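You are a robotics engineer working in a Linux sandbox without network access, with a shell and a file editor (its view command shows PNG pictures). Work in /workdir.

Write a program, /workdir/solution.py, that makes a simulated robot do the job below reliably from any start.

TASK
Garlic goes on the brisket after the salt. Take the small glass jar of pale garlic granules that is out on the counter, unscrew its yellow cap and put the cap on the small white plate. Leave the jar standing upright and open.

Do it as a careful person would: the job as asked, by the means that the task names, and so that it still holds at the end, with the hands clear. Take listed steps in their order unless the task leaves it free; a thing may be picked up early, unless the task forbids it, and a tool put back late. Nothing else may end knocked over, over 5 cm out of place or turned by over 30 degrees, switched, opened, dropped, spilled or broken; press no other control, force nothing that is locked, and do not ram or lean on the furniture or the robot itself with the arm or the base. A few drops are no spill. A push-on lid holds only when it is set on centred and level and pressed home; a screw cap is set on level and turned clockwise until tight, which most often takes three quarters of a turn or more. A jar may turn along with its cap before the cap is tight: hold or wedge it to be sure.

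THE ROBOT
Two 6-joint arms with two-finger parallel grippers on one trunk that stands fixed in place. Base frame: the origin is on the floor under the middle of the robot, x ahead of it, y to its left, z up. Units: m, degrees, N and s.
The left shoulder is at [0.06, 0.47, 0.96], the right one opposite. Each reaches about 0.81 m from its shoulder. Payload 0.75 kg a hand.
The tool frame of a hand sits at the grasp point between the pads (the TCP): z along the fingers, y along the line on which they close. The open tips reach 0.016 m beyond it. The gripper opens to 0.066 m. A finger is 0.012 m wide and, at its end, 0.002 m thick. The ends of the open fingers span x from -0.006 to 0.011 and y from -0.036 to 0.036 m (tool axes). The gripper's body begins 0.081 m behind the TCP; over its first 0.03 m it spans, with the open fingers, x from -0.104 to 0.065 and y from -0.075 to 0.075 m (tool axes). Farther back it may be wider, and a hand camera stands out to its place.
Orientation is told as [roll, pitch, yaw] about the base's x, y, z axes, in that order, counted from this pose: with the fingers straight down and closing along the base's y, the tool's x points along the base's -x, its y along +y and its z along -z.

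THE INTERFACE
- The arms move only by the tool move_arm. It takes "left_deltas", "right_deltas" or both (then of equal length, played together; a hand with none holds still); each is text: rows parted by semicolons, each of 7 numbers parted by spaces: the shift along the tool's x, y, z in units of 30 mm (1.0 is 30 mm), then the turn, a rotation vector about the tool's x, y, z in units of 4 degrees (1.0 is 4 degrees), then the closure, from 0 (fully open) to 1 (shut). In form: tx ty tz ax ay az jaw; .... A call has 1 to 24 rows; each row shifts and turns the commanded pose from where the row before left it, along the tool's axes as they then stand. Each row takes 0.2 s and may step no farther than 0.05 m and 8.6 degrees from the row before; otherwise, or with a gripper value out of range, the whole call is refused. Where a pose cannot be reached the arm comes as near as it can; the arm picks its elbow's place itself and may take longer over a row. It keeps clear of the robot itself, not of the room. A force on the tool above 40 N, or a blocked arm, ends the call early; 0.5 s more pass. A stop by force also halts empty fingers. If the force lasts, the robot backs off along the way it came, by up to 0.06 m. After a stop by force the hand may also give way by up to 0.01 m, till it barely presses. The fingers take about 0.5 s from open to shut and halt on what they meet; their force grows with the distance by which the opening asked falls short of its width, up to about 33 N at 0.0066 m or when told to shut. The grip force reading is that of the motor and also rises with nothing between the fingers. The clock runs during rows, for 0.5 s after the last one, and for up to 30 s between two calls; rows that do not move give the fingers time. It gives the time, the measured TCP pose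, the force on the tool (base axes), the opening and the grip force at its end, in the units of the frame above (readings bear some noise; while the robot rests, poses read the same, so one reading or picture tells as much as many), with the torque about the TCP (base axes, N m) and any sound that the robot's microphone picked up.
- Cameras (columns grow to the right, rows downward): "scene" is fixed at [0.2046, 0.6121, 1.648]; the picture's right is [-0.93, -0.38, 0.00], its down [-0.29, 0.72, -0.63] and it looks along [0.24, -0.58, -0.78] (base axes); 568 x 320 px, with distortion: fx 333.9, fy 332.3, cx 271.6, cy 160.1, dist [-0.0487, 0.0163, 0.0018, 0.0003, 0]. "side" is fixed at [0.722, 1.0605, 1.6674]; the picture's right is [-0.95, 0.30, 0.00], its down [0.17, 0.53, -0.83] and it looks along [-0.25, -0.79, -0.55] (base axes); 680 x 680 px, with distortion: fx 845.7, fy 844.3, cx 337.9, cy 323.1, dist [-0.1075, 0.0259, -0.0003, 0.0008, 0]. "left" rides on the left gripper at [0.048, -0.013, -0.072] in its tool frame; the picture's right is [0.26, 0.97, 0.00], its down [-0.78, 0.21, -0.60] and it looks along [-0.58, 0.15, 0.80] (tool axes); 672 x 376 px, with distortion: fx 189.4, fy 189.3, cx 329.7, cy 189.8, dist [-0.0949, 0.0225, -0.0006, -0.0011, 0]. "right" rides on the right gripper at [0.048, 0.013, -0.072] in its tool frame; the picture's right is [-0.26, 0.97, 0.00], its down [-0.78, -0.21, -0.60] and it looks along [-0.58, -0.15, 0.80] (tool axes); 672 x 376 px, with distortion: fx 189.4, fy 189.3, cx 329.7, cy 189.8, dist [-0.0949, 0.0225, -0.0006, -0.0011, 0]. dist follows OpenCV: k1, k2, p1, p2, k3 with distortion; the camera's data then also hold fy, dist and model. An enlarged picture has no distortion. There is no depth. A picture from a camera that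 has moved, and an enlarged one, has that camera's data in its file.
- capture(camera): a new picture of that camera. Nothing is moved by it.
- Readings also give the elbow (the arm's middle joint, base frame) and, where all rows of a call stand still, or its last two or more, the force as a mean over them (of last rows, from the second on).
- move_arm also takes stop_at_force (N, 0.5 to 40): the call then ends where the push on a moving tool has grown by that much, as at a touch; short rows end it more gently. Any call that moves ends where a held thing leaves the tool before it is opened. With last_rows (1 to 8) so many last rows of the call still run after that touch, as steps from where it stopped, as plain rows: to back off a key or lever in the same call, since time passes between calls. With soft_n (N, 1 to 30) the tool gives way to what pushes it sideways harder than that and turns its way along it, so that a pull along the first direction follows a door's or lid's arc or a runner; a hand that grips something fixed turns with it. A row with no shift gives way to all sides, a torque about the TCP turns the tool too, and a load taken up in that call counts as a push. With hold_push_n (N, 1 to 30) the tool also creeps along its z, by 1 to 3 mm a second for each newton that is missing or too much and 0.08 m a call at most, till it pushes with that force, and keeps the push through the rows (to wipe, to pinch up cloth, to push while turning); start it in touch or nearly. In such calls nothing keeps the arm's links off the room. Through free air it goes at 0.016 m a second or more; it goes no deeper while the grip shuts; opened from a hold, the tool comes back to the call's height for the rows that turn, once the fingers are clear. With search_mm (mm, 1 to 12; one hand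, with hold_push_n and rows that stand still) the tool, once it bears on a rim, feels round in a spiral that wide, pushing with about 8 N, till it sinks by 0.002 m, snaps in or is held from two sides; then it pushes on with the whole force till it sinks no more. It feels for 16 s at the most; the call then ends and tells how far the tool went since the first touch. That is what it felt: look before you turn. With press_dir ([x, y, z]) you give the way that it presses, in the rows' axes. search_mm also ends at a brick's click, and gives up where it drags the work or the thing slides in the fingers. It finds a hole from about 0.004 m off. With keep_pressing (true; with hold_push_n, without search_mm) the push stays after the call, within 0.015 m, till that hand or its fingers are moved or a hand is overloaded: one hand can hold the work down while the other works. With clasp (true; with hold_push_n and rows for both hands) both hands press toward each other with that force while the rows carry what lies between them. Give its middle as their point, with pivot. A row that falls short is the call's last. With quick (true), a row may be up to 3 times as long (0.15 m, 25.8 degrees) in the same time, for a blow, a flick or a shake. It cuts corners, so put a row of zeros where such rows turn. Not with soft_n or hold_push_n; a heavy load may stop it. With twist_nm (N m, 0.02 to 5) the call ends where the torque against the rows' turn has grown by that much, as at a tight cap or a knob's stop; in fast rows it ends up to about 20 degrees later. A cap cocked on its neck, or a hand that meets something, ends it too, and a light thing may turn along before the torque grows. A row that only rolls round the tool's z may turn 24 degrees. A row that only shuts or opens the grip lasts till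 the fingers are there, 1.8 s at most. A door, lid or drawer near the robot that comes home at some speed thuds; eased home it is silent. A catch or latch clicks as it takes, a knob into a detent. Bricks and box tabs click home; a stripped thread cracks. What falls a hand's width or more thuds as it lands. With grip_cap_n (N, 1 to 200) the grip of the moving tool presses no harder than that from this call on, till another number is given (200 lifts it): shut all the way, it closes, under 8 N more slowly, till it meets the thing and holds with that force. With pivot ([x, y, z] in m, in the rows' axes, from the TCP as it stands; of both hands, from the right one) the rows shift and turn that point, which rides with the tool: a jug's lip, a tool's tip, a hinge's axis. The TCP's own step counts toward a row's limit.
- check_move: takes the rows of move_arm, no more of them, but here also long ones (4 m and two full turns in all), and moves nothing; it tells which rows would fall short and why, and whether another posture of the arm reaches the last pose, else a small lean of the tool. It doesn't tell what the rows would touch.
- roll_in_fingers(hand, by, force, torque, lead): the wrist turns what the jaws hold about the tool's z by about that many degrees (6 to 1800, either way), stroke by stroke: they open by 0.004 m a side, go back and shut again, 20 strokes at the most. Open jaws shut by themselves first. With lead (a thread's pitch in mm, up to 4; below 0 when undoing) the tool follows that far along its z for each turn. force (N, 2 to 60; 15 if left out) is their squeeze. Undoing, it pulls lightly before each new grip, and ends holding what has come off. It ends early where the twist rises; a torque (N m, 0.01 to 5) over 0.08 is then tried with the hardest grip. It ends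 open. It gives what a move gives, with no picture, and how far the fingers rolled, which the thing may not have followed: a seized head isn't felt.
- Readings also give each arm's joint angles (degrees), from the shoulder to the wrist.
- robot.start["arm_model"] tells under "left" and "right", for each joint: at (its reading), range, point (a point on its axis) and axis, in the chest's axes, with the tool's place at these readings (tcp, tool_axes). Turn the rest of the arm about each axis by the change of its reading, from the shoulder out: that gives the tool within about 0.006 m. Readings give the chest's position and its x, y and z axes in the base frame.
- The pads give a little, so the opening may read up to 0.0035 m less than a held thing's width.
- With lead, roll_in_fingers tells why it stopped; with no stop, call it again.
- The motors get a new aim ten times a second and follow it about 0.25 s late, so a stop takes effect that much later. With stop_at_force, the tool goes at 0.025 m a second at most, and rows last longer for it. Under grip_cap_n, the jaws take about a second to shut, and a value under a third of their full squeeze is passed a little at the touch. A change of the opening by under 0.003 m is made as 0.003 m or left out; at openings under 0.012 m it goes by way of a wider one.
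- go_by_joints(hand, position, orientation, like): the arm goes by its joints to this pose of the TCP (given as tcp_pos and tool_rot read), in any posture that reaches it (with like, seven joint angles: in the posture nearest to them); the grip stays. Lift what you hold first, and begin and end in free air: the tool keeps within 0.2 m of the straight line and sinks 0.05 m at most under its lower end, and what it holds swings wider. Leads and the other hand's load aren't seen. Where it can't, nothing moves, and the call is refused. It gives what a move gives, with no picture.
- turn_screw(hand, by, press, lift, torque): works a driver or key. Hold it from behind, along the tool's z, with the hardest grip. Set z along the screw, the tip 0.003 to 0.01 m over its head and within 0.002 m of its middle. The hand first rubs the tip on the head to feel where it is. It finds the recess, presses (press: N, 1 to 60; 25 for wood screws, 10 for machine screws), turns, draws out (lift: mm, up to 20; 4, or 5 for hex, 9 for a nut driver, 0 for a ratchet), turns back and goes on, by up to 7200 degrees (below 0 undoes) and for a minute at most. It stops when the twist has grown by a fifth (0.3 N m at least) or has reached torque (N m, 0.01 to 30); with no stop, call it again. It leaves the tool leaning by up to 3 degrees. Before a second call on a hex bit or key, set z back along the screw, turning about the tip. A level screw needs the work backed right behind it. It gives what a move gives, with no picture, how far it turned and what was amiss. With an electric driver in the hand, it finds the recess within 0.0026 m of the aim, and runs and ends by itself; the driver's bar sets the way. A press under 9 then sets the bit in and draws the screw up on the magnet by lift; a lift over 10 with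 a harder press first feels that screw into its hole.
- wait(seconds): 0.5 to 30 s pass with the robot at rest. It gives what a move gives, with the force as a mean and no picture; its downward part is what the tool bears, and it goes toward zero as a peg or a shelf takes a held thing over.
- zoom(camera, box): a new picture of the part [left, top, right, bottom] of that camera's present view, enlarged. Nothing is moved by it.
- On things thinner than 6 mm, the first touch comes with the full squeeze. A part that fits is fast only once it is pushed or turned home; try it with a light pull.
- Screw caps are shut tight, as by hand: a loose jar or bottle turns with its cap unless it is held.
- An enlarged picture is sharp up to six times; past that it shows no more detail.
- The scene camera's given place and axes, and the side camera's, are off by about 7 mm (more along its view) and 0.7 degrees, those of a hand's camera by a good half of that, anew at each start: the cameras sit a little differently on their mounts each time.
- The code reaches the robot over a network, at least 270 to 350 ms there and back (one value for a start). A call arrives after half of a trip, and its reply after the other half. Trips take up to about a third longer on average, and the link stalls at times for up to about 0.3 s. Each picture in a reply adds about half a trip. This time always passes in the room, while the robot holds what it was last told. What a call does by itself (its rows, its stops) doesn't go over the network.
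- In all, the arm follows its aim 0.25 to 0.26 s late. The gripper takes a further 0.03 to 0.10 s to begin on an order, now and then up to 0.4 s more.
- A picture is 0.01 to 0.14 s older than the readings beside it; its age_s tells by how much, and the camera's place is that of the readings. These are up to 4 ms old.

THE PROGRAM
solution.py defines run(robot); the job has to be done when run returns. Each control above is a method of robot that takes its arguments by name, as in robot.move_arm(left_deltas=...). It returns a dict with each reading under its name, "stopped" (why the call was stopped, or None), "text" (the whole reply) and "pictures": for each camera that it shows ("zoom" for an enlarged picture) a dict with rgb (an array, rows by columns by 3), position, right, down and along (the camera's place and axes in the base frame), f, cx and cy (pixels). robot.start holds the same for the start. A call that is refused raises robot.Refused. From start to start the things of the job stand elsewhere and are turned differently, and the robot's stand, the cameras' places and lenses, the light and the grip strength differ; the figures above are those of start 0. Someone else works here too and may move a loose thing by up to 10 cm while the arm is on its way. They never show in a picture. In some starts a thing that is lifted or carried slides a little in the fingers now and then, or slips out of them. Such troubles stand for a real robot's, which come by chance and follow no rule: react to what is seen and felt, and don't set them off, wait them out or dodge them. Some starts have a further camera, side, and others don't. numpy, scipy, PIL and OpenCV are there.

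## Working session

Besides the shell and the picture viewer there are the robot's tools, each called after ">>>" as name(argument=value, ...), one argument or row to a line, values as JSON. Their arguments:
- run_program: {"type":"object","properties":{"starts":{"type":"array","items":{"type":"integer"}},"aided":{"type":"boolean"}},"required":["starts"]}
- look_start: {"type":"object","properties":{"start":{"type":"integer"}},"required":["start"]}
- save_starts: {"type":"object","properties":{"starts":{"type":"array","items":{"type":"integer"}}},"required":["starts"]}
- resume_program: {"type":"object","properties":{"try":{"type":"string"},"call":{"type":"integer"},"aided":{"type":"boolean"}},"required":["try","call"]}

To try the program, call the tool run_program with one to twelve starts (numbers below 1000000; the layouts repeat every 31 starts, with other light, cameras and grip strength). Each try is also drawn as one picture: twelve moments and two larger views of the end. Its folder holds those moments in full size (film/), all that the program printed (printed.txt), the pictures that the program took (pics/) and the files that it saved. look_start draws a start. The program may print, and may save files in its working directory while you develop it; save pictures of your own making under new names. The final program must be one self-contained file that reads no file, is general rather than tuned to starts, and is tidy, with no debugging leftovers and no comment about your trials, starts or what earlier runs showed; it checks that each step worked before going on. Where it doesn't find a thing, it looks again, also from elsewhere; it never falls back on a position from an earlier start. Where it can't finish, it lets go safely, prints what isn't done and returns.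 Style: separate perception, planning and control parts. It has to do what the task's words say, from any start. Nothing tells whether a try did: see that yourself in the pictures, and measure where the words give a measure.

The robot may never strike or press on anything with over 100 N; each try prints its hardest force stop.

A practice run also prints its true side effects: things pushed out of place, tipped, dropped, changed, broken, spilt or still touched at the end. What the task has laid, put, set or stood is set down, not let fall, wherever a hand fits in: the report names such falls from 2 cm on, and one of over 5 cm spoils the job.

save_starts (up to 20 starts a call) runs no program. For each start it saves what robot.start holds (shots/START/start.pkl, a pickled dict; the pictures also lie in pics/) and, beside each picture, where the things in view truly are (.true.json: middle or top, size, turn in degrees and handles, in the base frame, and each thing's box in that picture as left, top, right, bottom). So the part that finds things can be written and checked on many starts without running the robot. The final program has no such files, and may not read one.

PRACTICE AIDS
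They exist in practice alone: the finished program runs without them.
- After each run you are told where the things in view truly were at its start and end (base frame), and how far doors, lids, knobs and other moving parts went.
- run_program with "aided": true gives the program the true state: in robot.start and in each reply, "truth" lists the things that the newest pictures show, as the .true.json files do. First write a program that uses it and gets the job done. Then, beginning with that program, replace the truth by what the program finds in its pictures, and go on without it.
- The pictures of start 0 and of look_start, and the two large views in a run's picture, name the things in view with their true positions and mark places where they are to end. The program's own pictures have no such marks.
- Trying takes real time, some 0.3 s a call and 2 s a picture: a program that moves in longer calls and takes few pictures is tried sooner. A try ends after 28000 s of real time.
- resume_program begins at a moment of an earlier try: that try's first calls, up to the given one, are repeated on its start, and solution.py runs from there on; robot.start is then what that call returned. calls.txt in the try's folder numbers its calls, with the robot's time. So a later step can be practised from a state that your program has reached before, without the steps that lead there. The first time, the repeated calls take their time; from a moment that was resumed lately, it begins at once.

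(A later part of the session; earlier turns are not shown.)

View /workdir/pics/m0.png

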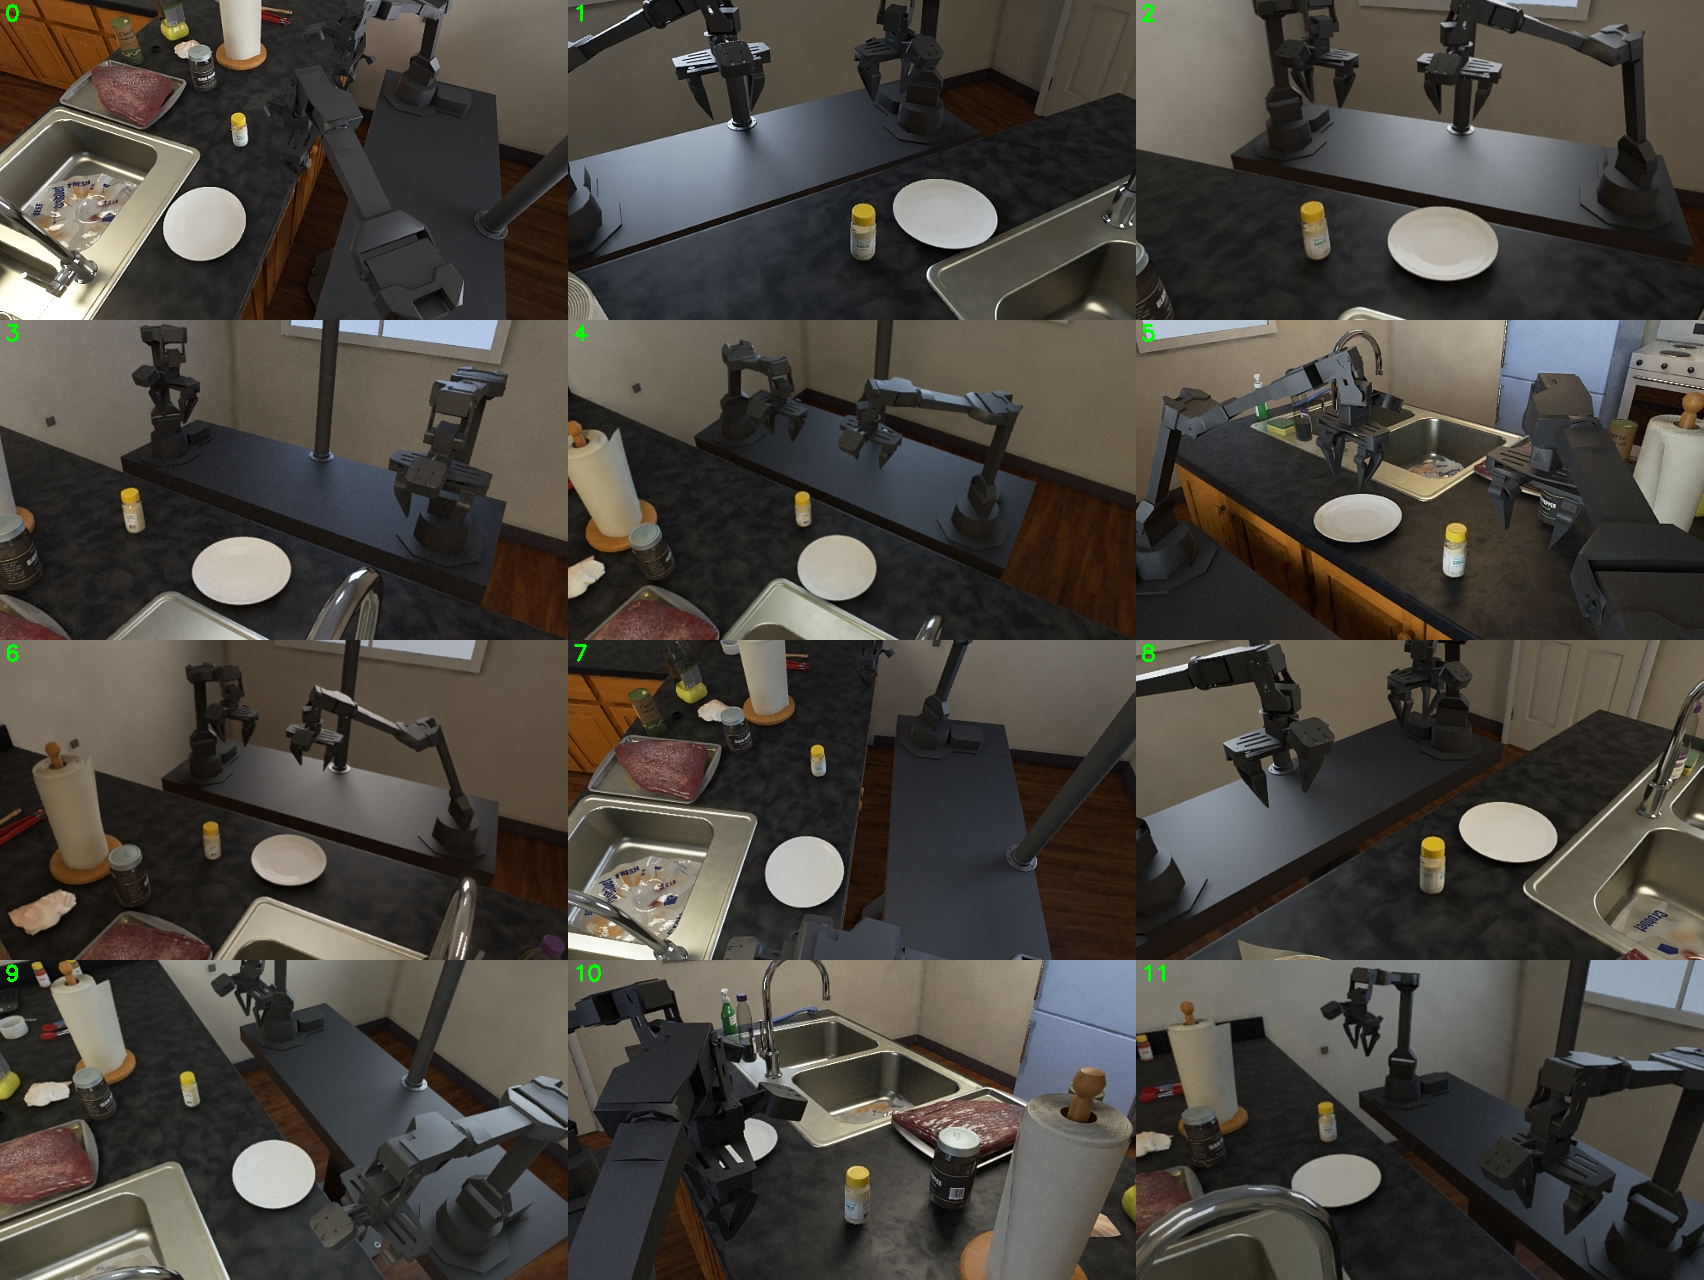

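View /workdir/pics/m1.png

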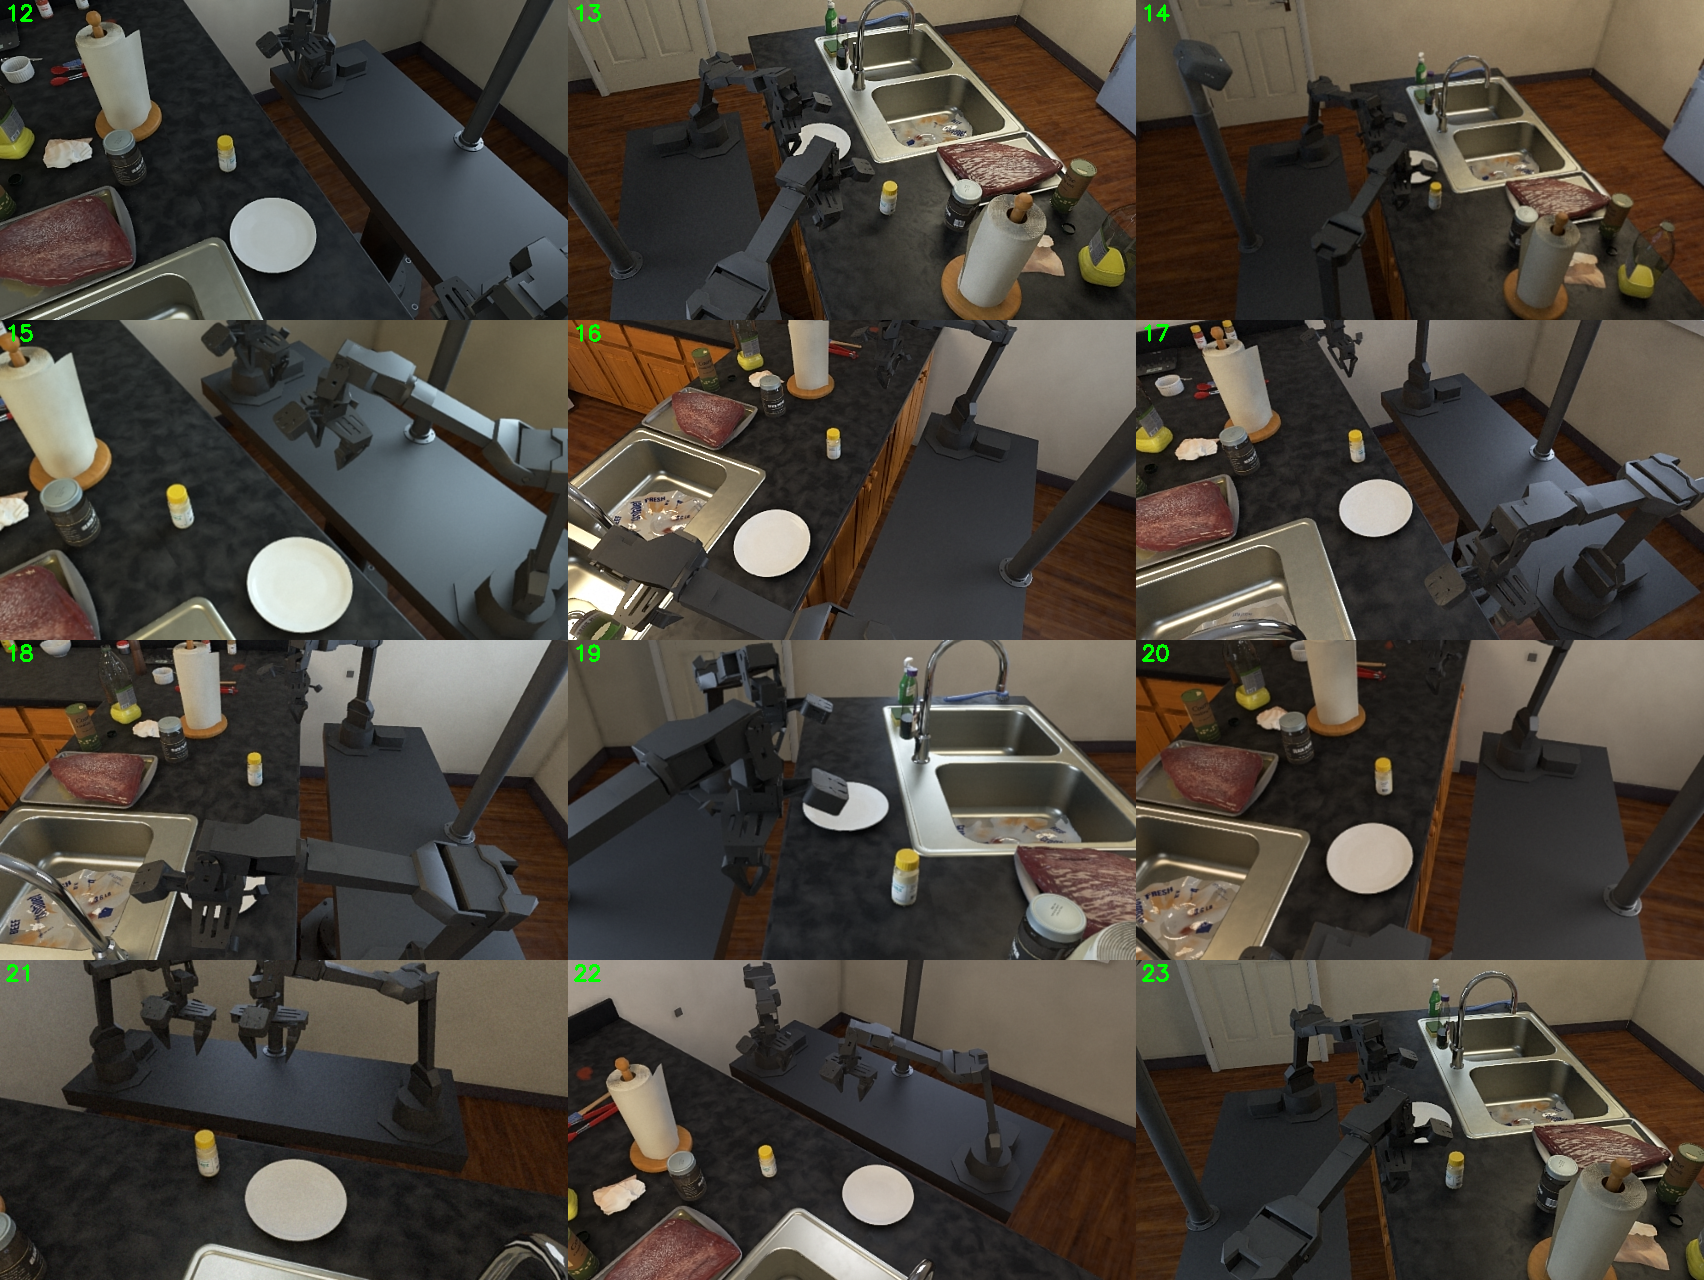

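View /workdir/pics/m2.png

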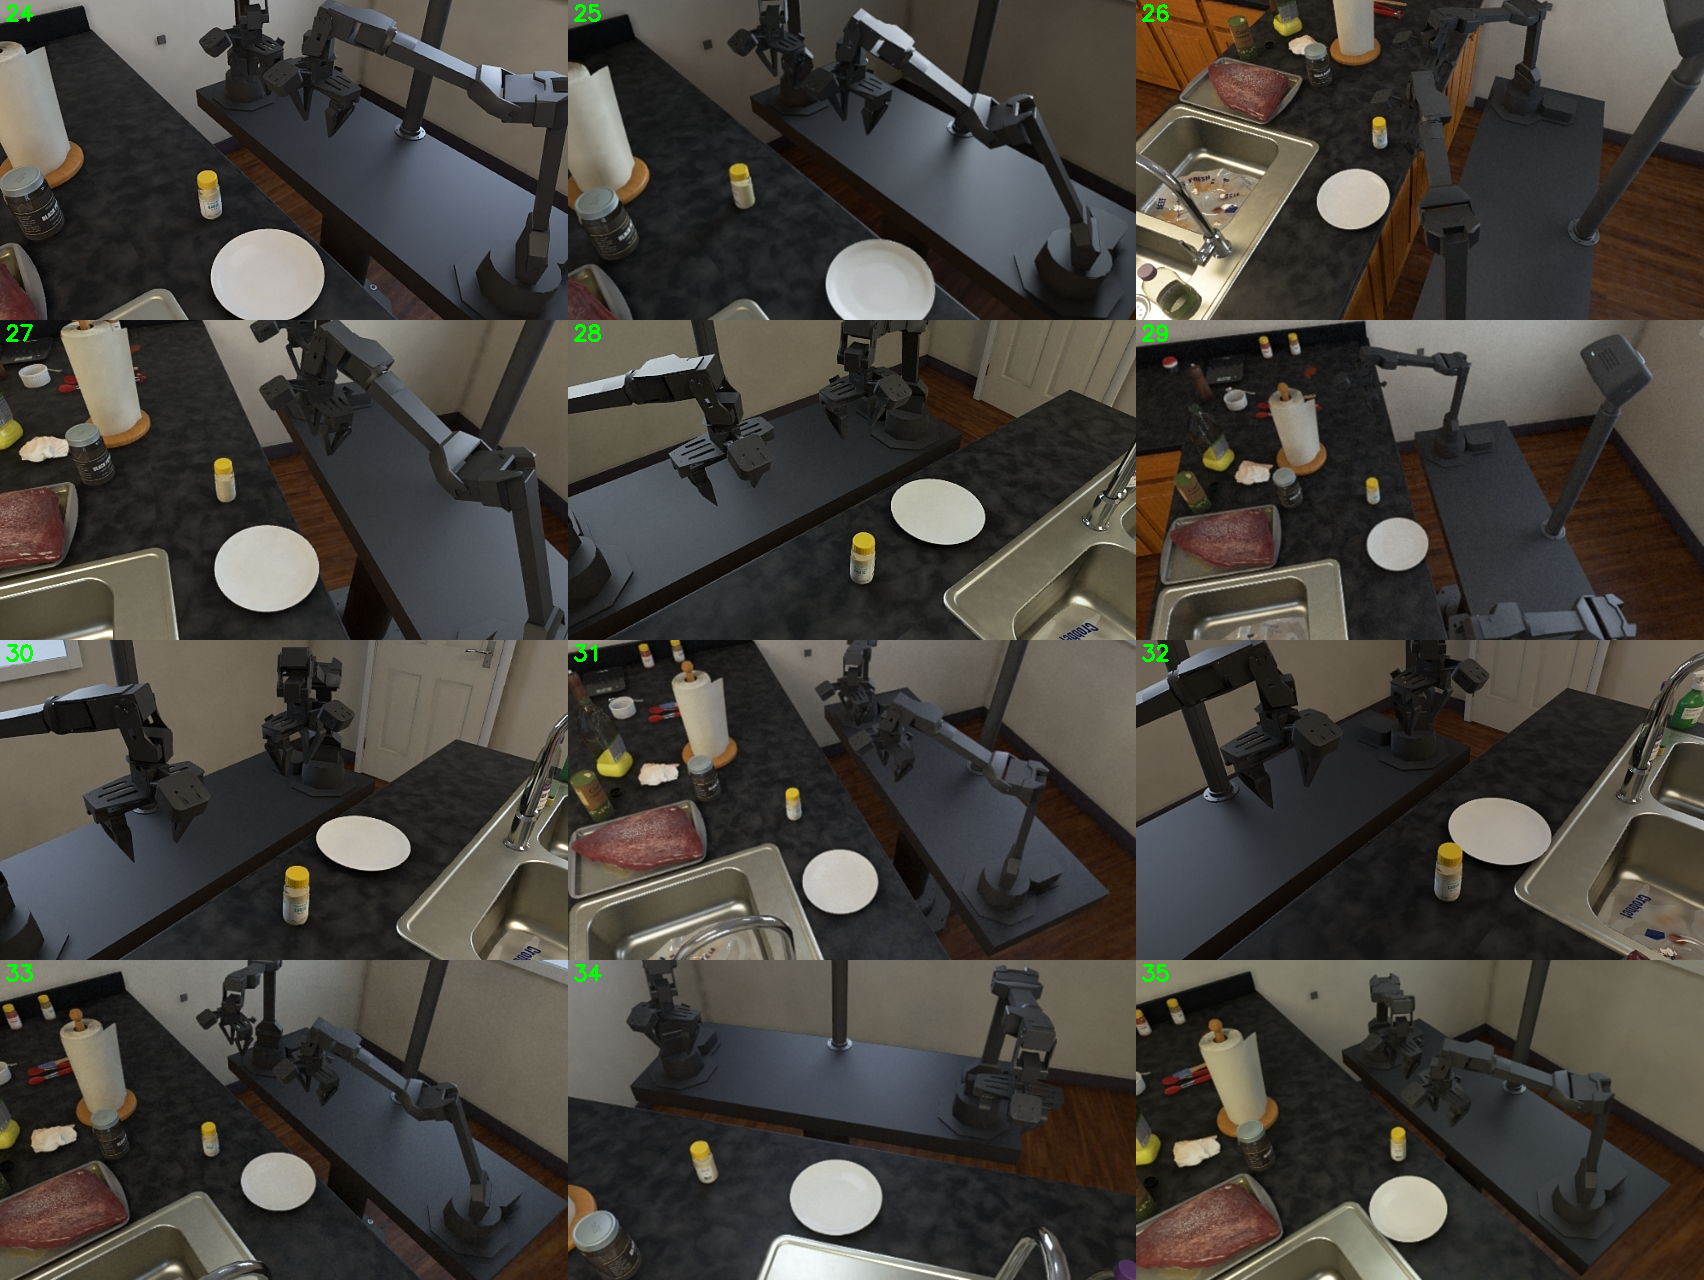

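```bash
mkdir -p /workdir/dev; cd /workdir; cat > dev/base.py <<'E'
import numpy as np, cv2, pickle, json
from scipy.spatial.transform import Rotation as Rot
R0=np.diag([-1.,1.,-1.])
def rpy2R(rpy): return Rot.from_euler('xyz',rpy,degrees=True).as_matrix()@R0
def R2rpy(R): return Rot.from_matrix(R@R0).as_euler('xyz',degrees=True)
def pose(r,h): return np.array(r[h+'_tcp_pos'],float), rpy2R(r[h+'_tool_rot'])
def toolR(az,down):
    """fingers heading az (deg), dipping down (deg) below level"""
    return rpy2R([0,-(90-down),az])
def rows(p0,R0_,p1,R1,jaw,step=0.03,turn=7.0,nmin=1):
    rv=Rot.from_matrix(R0_.T@R1).as_rotvec()
    n=int(max(nmin,np.ceil(np.linalg.norm(p1-p0)/step),np.ceil(np.degrees(np.linalg.norm(rv))/turn)))
    out=[];R=R0_
    for i in range(n):
        d=R.T@(p1-p0)/n
        out.append(list(d/0.03)+list(np.degrees(rv)/n/4)+[jaw])
        R=R@Rot.from_rotvec(rv/n).as_matrix()
    return out
def txt(rs): return '; '.join(' '.join('%.4f'%v for v in r) for r in rs)
def show(tag,r,hs=('left','right')):
    for h in hs:
        print(tag,h,'t',r['t'],r[h+'_tcp_pos'],r[h+'_tool_rot'],'F',r[h+'_force'],'T',r[h+'_wrist_torque'],'gap',r[h+'_finger_gap'],r[h+'_finger_force'],'q',r[h+'_joint angles'],r['stopped'])
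E
cat dev/base.py > solution.py; cat >> solution.py <<'E'
def run(robot):
    s=robot.start
    print([k for k in s]); print(s.get('truth'))
    z=robot.zoom(camera='scene',box=[250,10,400,130]); print(z['text']); print({k:(v if k!='rgb' else v.shape) for k,v in z['pictures']['zoom'].items()})
    r=robot.move_arm(right_deltas='0 0 0 0 0 0 0'); print(r['text']); print(r.keys(), r['pictures'].keys())
    for i in range(3):
        r=robot.move_arm(right_deltas='0 0 0 0 0 0 0'); show('still',r,['right'])
    p,R=pose(r,'right')
    p1=np.array([0.36,-0.2,1.05]); R1=toolR(45,20)
    c=robot.check_move(right_deltas=txt(rows(p,R,p1,R1,0))); print(c['text']); print(c.keys())
    r=robot.move_arm(right_deltas=txt(rows(p,R,p1,R1,0))); show('moved',r); print(p1,R2rpy(R1))
    r=robot.wait(seconds=1); show('wait',r,['right'])
    r=robot.move_arm(right_deltas='0 0 0 0 0 0 0'); show('still',r,['right'])
    r=robot.move_arm(right_deltas='0 0 0 0 0 0 0'); show('still',r,['right'])
    z=robot.zoom(camera='scene',box=[0,0,284,160])
    z=robot.zoom(camera='scene',box=[100,50,300,200])
    r=robot.go_by_joints(hand='right',position=list(p1),orientation=list(R2rpy(R1))); print(r['text'])
    r=robot.go_by_joints(hand='left',position=[0.36,0.1,1.1],orientation=[0,0,-50]); print(r['text'])
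    z=robot.zoom(camera='scene',box=[250,10,450,160])
    z=robot.capture(camera='side'); print(z['text'])
    z=robot.zoom(camera='right',box=[200,80,470,300]);print({k:(v if k!='rgb' else v.shape) for k,v in z['pictures']['zoom'].items()})
E
```

```text
(no output)
```

>>> run_program(
  starts=[2],
  aided=true,
)

```text
start 2: the program ran to its end; ended at 19 s after 17 calls; force stops 0; side effects: none; picture: runs/003_start2/film.png
truly, at the start (base frame, m): spice jar middle [0.524, -0.098, 0.96], turned 142.0 degrees; side plate middle [0.436, 0.111, 0.92], turned 160.0 degrees; lid middle [0.524, -0.098, 1.004], turned 142.0 degrees
truly, at the end (base frame, m): spice jar middle [0.524, -0.098, 0.96], turned 142.0 degrees; side plate middle [0.436, 0.111, 0.92], turned 160.0 degrees; lid middle [0.524, -0.098, 1.004], turned 142.0 degrees; pepper lid middle [0.753, -0.266, 1.039], turned -125.0 degrees; jar of black pepper middle [0.753, -0.266, 0.977], turned -125.0 degrees; paper towel on the roll middle [0.709, -0.442, 1.066], its own corners [[0.633, -0.479, 0.93], [0.613, -0.458, 1.2], [0.757, -0.498, 1.201], [0.757, -0.498, 0.93]], 5% lying open; paper towel on the roll middle [0.689, -0.483, 1.067], its own corners [[0.756, -0.499, 0.93], [0.757, -0.498, 1.201], [0.698, -0.415, 1.204], [0.703, -0.414, 0.933]], 3% lying open
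.1, 6.0, -4.9] T [-0.21, -0.16, 0.05] gap 0.0659 0.0 q [60.4, 20.4, 0.0, 50.9, 0.2, 109.5, 60.4] None
moved right t 8.9 [0.3553, -0.1973, 1.0526] [5.1, -64.0, 36.8] F [7.4, 8.2, 1.5] T [-0.31, 0.23, -0.06] gap 0.0659 0.0 q [42.9, -21.0, 0.0, 134.9, -10.4, 2.0, 13.0] None
[ 0.36 -0.2   1.05] [-6.36110936e-15 -7.00000000e+01  4.50000000e+01]
wait right t 10.8 [0.3552, -0.1975, 1.0524] [5.1, -64.1, 36.8] F [7.0, 6.4, 2.2] T [-0.29, 0.26, -0.04] gap 0.0659 0.0 q [42.9, -21.0, 0.0, 135.0, -10.4, 2.0, 13.0] None
still right t 12.0 [0.3552, -0.1976, 1.0523] [5.1, -64.0, 36.8] F [7.4, 5.3, 1.1] T [-0.28, 0.25, -0.05] gap 0.0659 0.0 q [42.9, -21.0, 0.0, 135.0, -10.4, 2.0, 13.0] None
still right t 13.1 [0.3551, -0.1977, 1.0522] [5.1, -64.0, 36.8] F [5.3, 5.9, 1.4] T [-0.26, 0.22, -0.09] gap 0.0659 0.1 q [42.9, -21.1, 0.0, 135.0, -10.4, 1.9, 13.0] None
t: 15.8
left_tcp_pos: [0.2778, 0.0856, 1.1167]
left_tool_rot: [0.7, 0.5, 0.0]
left_force: [-1.2, 2.9, -1.7]
left_wrist_torque: [-0.12, -0.14, -0.02]
left_finger_gap: 0.0659
left_finger_force: 0.0
left_joint angles: [60.4, 20.5, 0.0, 50.9, 0.2, 109.6, 60.4]
left_elbow: [0.139, 0.33, 1.22]
right_tcp_pos: [0.3597, -0.2, 1.0497]
right_tool_rot: [0.7, -69.6, 44.2]
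right_force: [-3.5, 3.2, 5.5]
right_wrist_torque: [-0.25, 0.23, -0.23]
right_finger_gap: 0.0659
right_finger_force: 0.0
right_joint angles: [39.4, -20.1, 0.0, 138.5, -33.8, -9.4, 31.7]
right_elbow: [0.0231, -0.5, 1.2619]
chest position: [-0.0, 0.0001, 0.9602]
chest axes: [[1.0, 0.0, 0.0], [0.0, 1.0, 0.0], [0.0, 0.0, 1.0]]
t: 17.6
left_tcp_pos: [0.3589, 0.0994, 1.0941]
left_tool_rot: [0.0, 1.1, -49.9]
left_force: [-17.0, 20.6, -15.5]
left_wrist_torque: [-0.33, -0.25, 0.05]
left_finger_gap: 0.0659
left_finger_force: 0.0
left_joint angles: [51.1, 28.9, 0.0, 41.7, 0.0, 110.6, 1.2]
left_elbow: [0.184, 0.3169, 1.194]
right_tcp_pos: [0.3601, -0.2002, 1.0484]
right_tool_rot: [-0.5, -69.7, 45.4]
right_force: [-0.6, 2.8, 5.1]
right_wrist_torque: [-0.14, 0.14, -0.14]
right_finger_gap: 0.0659
right_finger_force: 0.0
right_joint angles: [39.4, -19.9, 0.0, 138.7, -32.1, -9.8, 29.6]
right_elbow: [0.024, -0.4992, 1.2621]
chest position: [-0.0, 0.0001, 0.9602]
chest axes: [[1.0, 0.0, 0.0], [0.0, 1.0, 0.0], [0.0, 0.0, 1.0]]
taken
{'position': array([ 0.2909, -0.2501,  1.0279]), 'right': array([-0.6191,  0.7483,  0.238 ]), 'down': array([-0.0607, -0.3478,  0.9356]), 'along': array([0.7829, 0.5649, 0.2608]), 'f': 300.2, 'cx': 325.3, 'cy': 188.1, 'age_s': 0.015, 'rgb': (378, 672, 3)}
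```

```bash
cd /workdir/runs/003_start2; ls . pics film; head -c 5000 printed.txt; cat calls.txt | cut -c1-200
```

```text
.:
calls.txt
film
film.png
pics
printed.txt
solution.py

film:
00_0s.png
01_0s.png
02_5s.png
03_5s.png
04_5s.png
05_11s.png
06_11s.png
07_16s.png
08_16s.png
09_16s.png
10_19s.png
11_19s.png

pics:
000_left.json
000_left.png
000_right.json
000_right.png
000_scene.json
000_scene.png
000_side.json
000_side.png
001_zoom.json
001_zoom.png
013_zoom.json
013_zoom.png
014_zoom.json
014_zoom.png
018_zoom.json
018_zoom.png
019_side.json
019_side.png
020_zoom.json
020_zoom.png
['stopped', 'text', 't', 'left_tcp_pos', 'left_tool_rot', 'left_force', 'left_wrist_torque', 'left_finger_gap', 'left_finger_force', 'left_joint angles', 'left_elbow', 'right_tcp_pos', 'right_tool_rot', 'right_force', 'right_wrist_torque', 'right_finger_gap', 'right_finger_force', 'right_joint angles', 'right_elbow', 'chest position', 'chest axes', 'truth', 'pictures', 'arm_model']
[{'name': 'spice jar', 'centre': [0.524, -0.098, 0.96], 'size': [0.043, 0.043, 0.1], 'yaw': 142.0, 'tilt': 0, 'foot_top_z': [0.91, 1.01]}, {'name': 'side plate', 'centre': [0.436, 0.111, 0.92], 'size': [0.2, 0.197, 0.02], 'yaw': 160.0, 'tilt': 0, 'foot_top_z': [0.91, 0.93]}, {'name': 'lid', 'centre': [0.524, -0.098, 1.004], 'size': [0.039, 0.039, 0.018], 'yaw': 142.0, 'tilt': 0, 'foot_top_z': [0.995, 1.013]}]
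2.60 times; it has an f, cx and cy of its own
{'position': array([1.0215, 0.2376, 1.4445]), 'right': array([-0.3247,  0.9458,  0.    ]), 'down': array([ 0.4806,  0.165 , -0.8613]), 'along': array([-0.8146, -0.2797, -0.5081]), 'f': 1094.8, 'cx': 143.1, 'cy': 397.7, 'age_s': 0.032, 'rgb': (319, 568, 3)}
t: 2.1
left_tcp_pos: [0.2772, 0.0858, 1.116]
left_tool_rot: [0.8, 0.5, 0.0]
left_force: [-6.3, 9.5, -9.9]
left_mean force: [-7.22, 11.0, -9.37]
left_wrist_torque: [-0.23, -0.27, 0.08]
left_finger_gap: 0.0659
left_finger_force: 0.1
left_joint angles: [60.5, 20.4, 0.0, 51.1, 0.1, 109.4, 60.4]
left_elbow: [0.1389, 0.3308, 1.2201]
right_tcp_pos: [0.3016, -0.1858, 1.1173]
right_tool_rot: [-0.3, 0.4, 0.2]
right_force: [0.9, 0.1, 0.5]
right_mean force: [0.27, 0.34, 0.06]
right_wrist_torque: [0.06, 0.03, 0.03]
right_finger_gap: 0.0659
right_finger_force: 0.1
right_joint angles: [49.6, 4.1, 0.0, 73.9, 0.1, 102.5, 49.4]
right_elbow: [0.113, -0.4079, 1.2549]
right joints allow a turn about the tool's z of: [120.0, -220.0]
chest position: [-0.0, 0.0001, 0.9602]
chest axes: [[1.0, 0.0, 0.0], [0.0, 1.0, 0.0], [0.0, 0.0, 1.0]]
dict_keys(['stopped', 'text', 't', 'left_tcp_pos', 'left_tool_rot', 'left_force', 'left_mean force', 'left_wrist_torque', 'left_finger_gap', 'left_finger_force', 'left_joint angles', 'left_elbow', 'right_tcp_pos', 'right_tool_rot', 'right_force', 'right_mean force', 'right_wrist_torque', 'right_finger_gap', 'right_finger_force', 'right_joint angles', 'right_elbow', "right joints allow a turn about the tool's z of", 'chest position', 'chest axes', 'truth', 'pictures']) dict_keys([])
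still right t 3.1 [0.3016, -0.1858, 1.1174] [-0.3, 0.4, 0.2] F [0.6, 0.1, -0.4] T [0.03, 0.03, -0.01] gap 0.0659 0.0 q [49.6, 4.1, 0.0, 73.9, 0.1, 102.5, 49.4] None
still right t 4.2 [0.3016, -0.1859, 1.1174] [-0.3, 0.3, 0.2] F [-0.6, -0.3, 0.5] T [0.08, 0.07, 0.01] gap 0.0659 0.1 q [49.6, 4.1, 0.0, 73.9, 0.1, 102.5, 49.4] None
still right t 5.2 [0.3016, -0.1859, 1.1174] [-0.3, 0.3, 0.2] F [0.8, 1.1, -0.5] T [0.09, 0.04, 0.0] gap 0.0659 0.1 q [49.6, 4.1, 0.0, 73.9, 0.1, 102.5, 49.4] None
right hand would fall short: row 12 (row 12: the arm can't take that pose from this posture; short by 0.007 m and 6.0 degrees; another posture of the arm reaches the last pose)
dict_keys(['stopped', 'text', 'right hand would fall short', 'truth', 'pictures'])
moved left t 8.9 [0.2776, 0.0856, 1.1165] [0.7, 0.5, 0.0] F [-4.1, 6.0, -4.9] T [-0.21, -0.16, 0.05] gap 0.0659 0.0 q [60.4, 20.4, 0.0, 50.9, 0.2, 109.5, 60.4] None
moved right t 8.9 [0.3553, -0.1973, 1.0526] [5.1, -64.0, 36.8] F [7.4, 8.2, 1.5] T [-0.31, 0.23, -0.06] gap 0.0659 0.0 q [42.9, -21.0, 0.0, 134.9, -10.4, 2.0, 13.0] None
[ 0.36 -0.2   1.05] [-6.36110936e-15 -7.00000000e+01  4.50000000e+01]
wait right t 10.8 [0.3552, -0.1975, 1.0524] [5.1, -64.1, 36.8] F [7.0, 6.4, 2.2] T [-0.29, 0.26, -0.04] gap 0.0659 0.0 q [42.9, -21.0, 0.0, 135.0, -10.4, 2.0, 13.0] None
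still right t 12.0 [0.3552, -0.1976, 1.0523] [5.1, -64.0, 36.8] F [7.4, 5.3, 1.1] T [-0.28, 0.25, -0.05] gap 0.0659 0.0 q [42.9, -21.0, 0.0, 135.0, -10.4, 2.0, 13.0] None
still right t 13.1 [0.3551, -0.1977, 1.0522] [5.1, -64.0, 36.8] F [5.3, 5.9, 1.4] T [-0.26, 0.22, -0.09] gap 0.0659 0.1 q [42.9, -21.1, 0.0, 135.0, -10.4, 1.9, 13.0] None
t: 15.8
left_tcp_pos: [0.2778, 0.0856, 1.1167]
left_tool_rot: [0.7, 0.5, 0.0]
left_force: [-1.2, 2.9, -1.7]
left_wrist_torque: [-0.12, -0.14, -0.02]
left_finger_gap: 0.0659
left_finger_force: 0.0
left_joint angles: [60.4, 20.5, 0.0, 50.9, 0.2, 109.6, 60.4]
left_elbow: [0.139, 0.33, 1.22]
right_tcp_pos: [0.3597, -0.2, 1.0497]
right_tool_rot: [0.7, -69.6, 44.2]
right_force: [-3.5, 3.2, 5.5]
right_wrist_torque: [-0.25, 0.23, -0.23]
right_finger_gap: 0.0659
right_finger_force: 0.0
right_joint angles: [39.4, -20.1, 0.0, 138.5, -33.8, -9.4, 31.7]
right_elbow: [0.0231, -0.5, 1.2619]
chest position: [-0.0, 0.0001, 0.9602]
chest axes: [[1.0, 0.0, 0.0], [0.0, 1.0, 0.0], [0.0, 0.0, 1.0]]
t: 17.6
left_tcp_pos: [0.3589, 0.0994, 1.0941]
left_tool_rot: [0.0, 1.1, -49.9]
left_force: [-17.0, 20.6, -15.5]
left_wrist_torque: [-0.33, -0.25, 0.05]
left_finger_gap: 0.0659
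left_finger_force: 0.0
left_joint angles: [51.1, 28.9, 1 0.8 s zoom
2 2.1 s move_arm
3 3.1 s move_arm
4 4.2 s move_arm
5 5.2 s move_arm
6 5.6 s check_move
7 8.9 s move_arm
8 10.8 s wait
9 12.0 s move_arm
10 13.1 s move_arm
11 13.4 s zoom
12 13.9 s zoom
13 15.8 s go_by_joints
14 17.6 s go_by_joints
15 18.0 s zoom
16 18.6 s capture
17 19.1 s zoom
```

View /workdir/runs/003_start2/film.png

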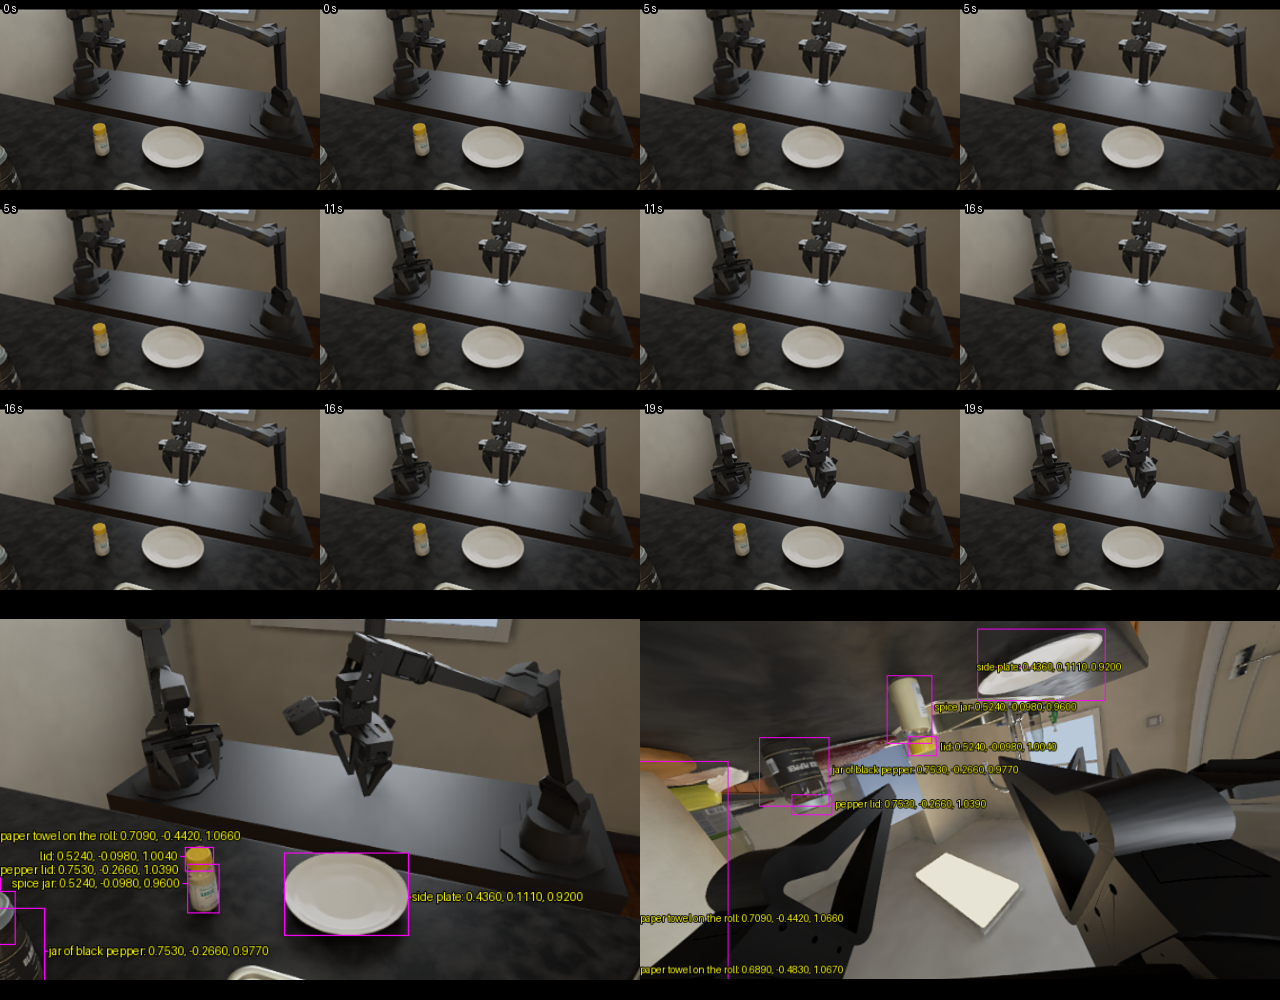

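```bash
cd /workdir/runs/003_start2/pics; python3 -c "
import cv2,numpy as np
a=[cv2.imread(f) for f in ['001_zoom.png','014_zoom.png','018_zoom.png','020_zoom.png']]
a=[cv2.resize(x,(672,378)) for x in a]
g=lambda x:(255*(x/255.)**0.6).astype('uint8')
cv2.imwrite('/workdir/pics/t.png',g(np.vstack([np.hstack(a[:2]),np.hstack(a[2:])])))"; cat 020_zoom.json
```

```text
{"position": [0.2909, -0.2501, 1.0279], "right": [-0.6191, 0.7483, 0.238], "down": [-0.0607, -0.3478, 0.9356], "along": [0.7829, 0.5649, 0.2608], "f": 300.2, "cx": 325.3, "cy": 188.1, "age_s": 0.015}
```

View /workdir/pics/t.png

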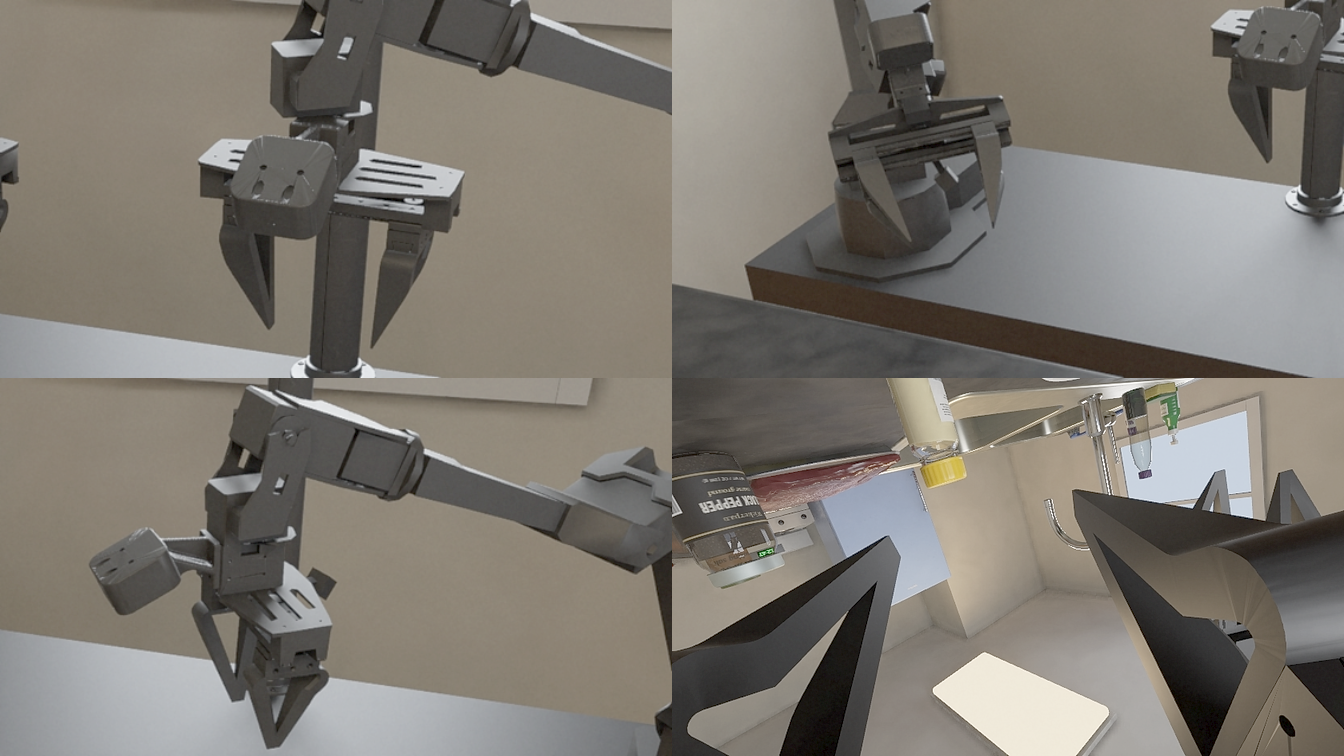

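```bash
cd /workdir; cat >> dev/base.py <<'E'
def proj(c,P):
    d=np.atleast_2d(P)-c['position']; z=d@c['along']; x=d@c['right']/z; y=d@c['down']/z
    k=c.get('dist')
    if k is not None:
        r2=x*x+y*y; g=1+k[0]*r2+k[1]*r2*r2+k[4]*r2**3
        x,y=x*g+2*k[2]*x*y+k[3]*(r2+2*x*x), y*g+k[2]*(r2+2*y*y)+2*k[3]*x*y
    return np.stack([c['cx']+c['f']*x,c['cy']+c.get('fy',c['f'])*y],1)
def zoomat(robot,cam,c,P,w):
    u,v=proj(c,P)[0]; H,W=c['rgb'].shape[:2]; h=w*H/W
    u=np.clip(u,w/2,W-w/2); v=np.clip(v,h/2,H-h/2)
    return robot.zoom(camera=cam,box=[int(u-w/2),int(v-h/2),int(u+w/2),int(v+h/2)])['pictures']['zoom']
def goto(robot,r,h,p1,R1,jaw=0,it=2,**kw):
    for i in range(it):
        p,R=pose(r,h)
        rs=rows(p,R,np.array(p1,float),R1,jaw)
        for k in range(0,len(rs),24):
            r=robot.move_arm(**{h+'_deltas':txt(rs[k:k+24])},**kw)
    return r
def truth(r,name):
    return [t for t in r['truth'] if t['name']==name][0]
E
cat dev/base.py > solution.py; cat >> solution.py <<'E'
def run(robot):
    s=robot.start; r=s
    sc=s['pictures']['scene']
    out={}
    # left hand: tool y along the view, x across it
    P=np.array([0.47,0.2,1.12])
    v=P-sc['position']; az=np.degrees(np.arctan2(v[1],v[0])); el=np.degrees(np.arctan2(-v[2],np.hypot(v[0],v[1])))
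    y=v/np.linalg.norm(v); z=np.array([0,0,-1.]); z-=y*(z@y); z/=np.linalg.norm(z); x=np.cross(y,z)
    R=np.stack([x,y,z],1)
    r=robot.go_by_joints(hand='left',position=list(P),orientation=list(R2rpy(R))); show('a',r,['left'])
    out['a']=(pose(r,'left'),zoomat(robot,'scene',sc,P-R[:,2]*0.06,230))
    R2=R@Rot.from_euler('z',-90,degrees=True).as_matrix()
    r=robot.go_by_joints(hand='left',position=list(P),orientation=list(R2rpy(R2))); show('b',r,['left'])
    out['b']=(pose(r,'left'),zoomat(robot,'scene',sc,P-R[:,2]*0.06,230))
    jar=np.array(truth(s,'spice jar')['centre'])
    out['jar']=zoomat(robot,'scene',sc,jar,100)
    out['plate']=zoomat(robot,'scene',sc,np.array(truth(s,'side plate')['centre']),140)
    Rr=toolR(65,20)
    r=robot.go_by_joints(hand='right',position=list(jar-Rr[:,2]*0.12+[0,0,0.03]),orientation=list(R2rpy(Rr))); show('c',r,['right'])
    for k,d in enumerate([0.10,0.05]):
        r=goto(robot,r,'right',jar-Rr[:,2]*d+[0,0,0.005],Rr); show('d',r,['right'])
        c=robot.capture(camera='right')['pictures']['right']
        out['r%d'%k]=(pose(r,'right'),c,zoomat(robot,'right',c,jar+[0,0,0.01],400))
    pickle.dump(out,open('geo.pkl','wb'))
E
```

```text
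(no output)
```

>>> run_program(
  starts=[2],
  aided=true,
)

```text
start 2: the program ran to its end; ended at 19 s after 15 calls; force stops 0; side effects: none; picture: runs/004_start2/film.png
truly, at the start (base frame, m): spice jar middle [0.524, -0.098, 0.96], turned 142.0 degrees; side plate middle [0.436, 0.111, 0.92], turned 160.0 degrees; lid middle [0.524, -0.098, 1.004], turned 142.0 degrees
truly, at the end (base frame, m): spice jar middle [0.524, -0.098, 0.96], turned 142.0 degrees; side plate middle [0.436, 0.111, 0.92], turned 160.0 degrees; lid middle [0.524, -0.098, 1.004], turned 142.0 degrees; jar of black pepper middle [0.753, -0.266, 0.977], turned -125.0 degrees; pepper lid middle [0.753, -0.266, 1.039], turned -125.0 degrees; tap lever middle [0.69, 0.48, 0.98], turned to -0.0 degrees (shut 0.0, open 40.0); mixer tap spout middle [0.768, 0.42, 1.181], turned to 0.0 degrees (shut 0.0, open 60.0); paper towel on the roll middle [0.709, -0.442, 1.066], its own corners [[0.633, -0.479, 0.93], [0.613, -0.458, 1.2], [0.757, -0.498, 1.201], [0.757, -0.498, 0.93]], 5% lying open; wooden towel holder middle [0.708, -0.47, 1.089], turned -65.0 degrees; bottle of dish soap middle [0.672, 0.58, 1.017], turned 80.0 degrees
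truly, parts that move: mixer tap spout turns from 0 (shut) to 60 (open) degrees: 0 at the start, 0 to 0 on the way, 0 at the end; tap lever turns from 0 (shut) to 40 (open) degrees: -0 at the start, -0 to -0 on the way, -0 at the end
a left t 2.0 [0.4722, 0.1941, 1.1005] [-28.4, -1.7, 93.7] F [14.6, -14.8, 9.5] T [0.19, 0.37, 0.13] gap 0.0659 0.1 q [42.1, 14.2, 0.0, 68.2, -21.4, 78.9, 135.9] None
b left t 7.1 [0.4728, 0.1968, 1.1009] [-1.7, 28.6, -176.5] F [9.3, -10.5, 4.6] T [0.14, 0.21, 0.15] gap 0.0659 0.1 q [41.9, 13.8, 0.0, 68.8, -21.7, 78.5, -133.4] None
c right t 12.0 [0.4753, -0.1992, 1.0299] [0.6, -69.6, 64.8] F [0.9, -0.3, 5.8] T [0.15, 0.03, 0.32] gap 0.0659 0.1 q [16.6, 6.6, 0.0, 113.9, 91.0, 44.9, -112.9] None
d right t 14.5 [0.4833, -0.1829, 0.9972] [0.1, -69.9, 64.8] F [-2.2, -2.3, 3.3] T [0.11, -0.02, 0.35] gap 0.0659 0.0 q [18.9, 11.8, 0.0, 114.0, 98.6, 43.1, -121.4] None
d right t 17.9 [0.5036, -0.1391, 0.9798] [0.7, -69.7, 64.4] F [-9.8, -5.7, 1.3] T [0.14, -0.05, 0.24] gap 0.0659 0.2 q [23.8, 19.2, 0.0, 106.4, 101.5, 39.3, -121.5] None
```

```bash
cd /workdir; ls runs/004_start2; cat > dev/geo.py <<'E'
import sys; sys.path.insert(0,'/workdir/dev')
from base import *
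o=pickle.load(open('/workdir/runs/004_start2/geo.pkl','rb'))
def img(c,s=2):
    x=(255*(c['rgb'][:,:,::-1]/255.)**0.6).astype('uint8'); return cv2.resize(x,None,fx=s,fy=s,interpolation=cv2.INTER_CUBIC)
def warp(c,p,a,b,ra,rb,ppm=4):
    A,B=np.meshgrid(np.arange(*ra,1/ppm),np.arange(*rb,1/ppm))
    P=p+A.reshape(-1,1)*a/1000+B.reshape(-1,1)*b/1000
    uv=proj(c,P).reshape(*A.shape,2).astype('f4')
    im=cv2.remap(img(c,1),uv[...,0],uv[...,1],cv2.INTER_CUBIC)
    ov=im.copy()
    for t in range(-200,200,10):
        if ra[0]<=t<ra[1]: cv2.line(ov,((t-ra[0])*ppm,0),((t-ra[0])*ppm,2000),(0,255,255) if t else (0,0,255),1); t%20 or cv2.putText(im,str(t),((t-ra[0])*ppm,12),0,.4,(0,255,0))
        if rb[0]<=t<rb[1]: cv2.line(ov,(0,(t-rb[0])*ppm),(2000,(t-rb[0])*ppm),(0,255,255) if t else (0,0,255),1); t%20 or cv2.putText(im,str(t),(0,(t-rb[0])*ppm),0,.4,(0,255,0))
    return cv2.addWeighted(im,.75,ov,.25,0)
(p,R),c=o['a']; A=warp(c,p,R[:,0],R[:,2],(-130,90),(-170,40))
(p,R),c=o['b']; B=warp(c,p,R[:,1],R[:,2],(-100,100),(-170,40))
cv2.imwrite('/workdir/pics/t.png',np.hstack([A,B]))
def mark(c,s=1):
    im=img(c,s)
    for z,rad in [(0.91,.0215),(0.995,.0195),(1.013,.0195)]:
        t=np.linspace(0,6.3,60); uv=proj(c,np.stack([.524+rad*np.cos(t),-.098+rad*np.sin(t),z+0*t],1))*s
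        cv2.polylines(im,[uv.astype('i4')],True,(0,0,255))
    return im
a=[cv2.resize(x,(672,378)) for x in [mark(o['r0'][1]),mark(o['r1'][1]),mark(o['r0'][2]),mark(o['r1'][2]),mark(o['jar']),img(o['plate'])]]
cv2.imwrite('/workdir/pics/t2.png',np.vstack([np.hstack(a[:2]),np.hstack(a[2:4]),np.hstack(a[4:])]))
E
python3 dev/geo.py
```

```text
calls.txt
film
film.png
geo.pkl
pics
printed.txt
solution.py
```

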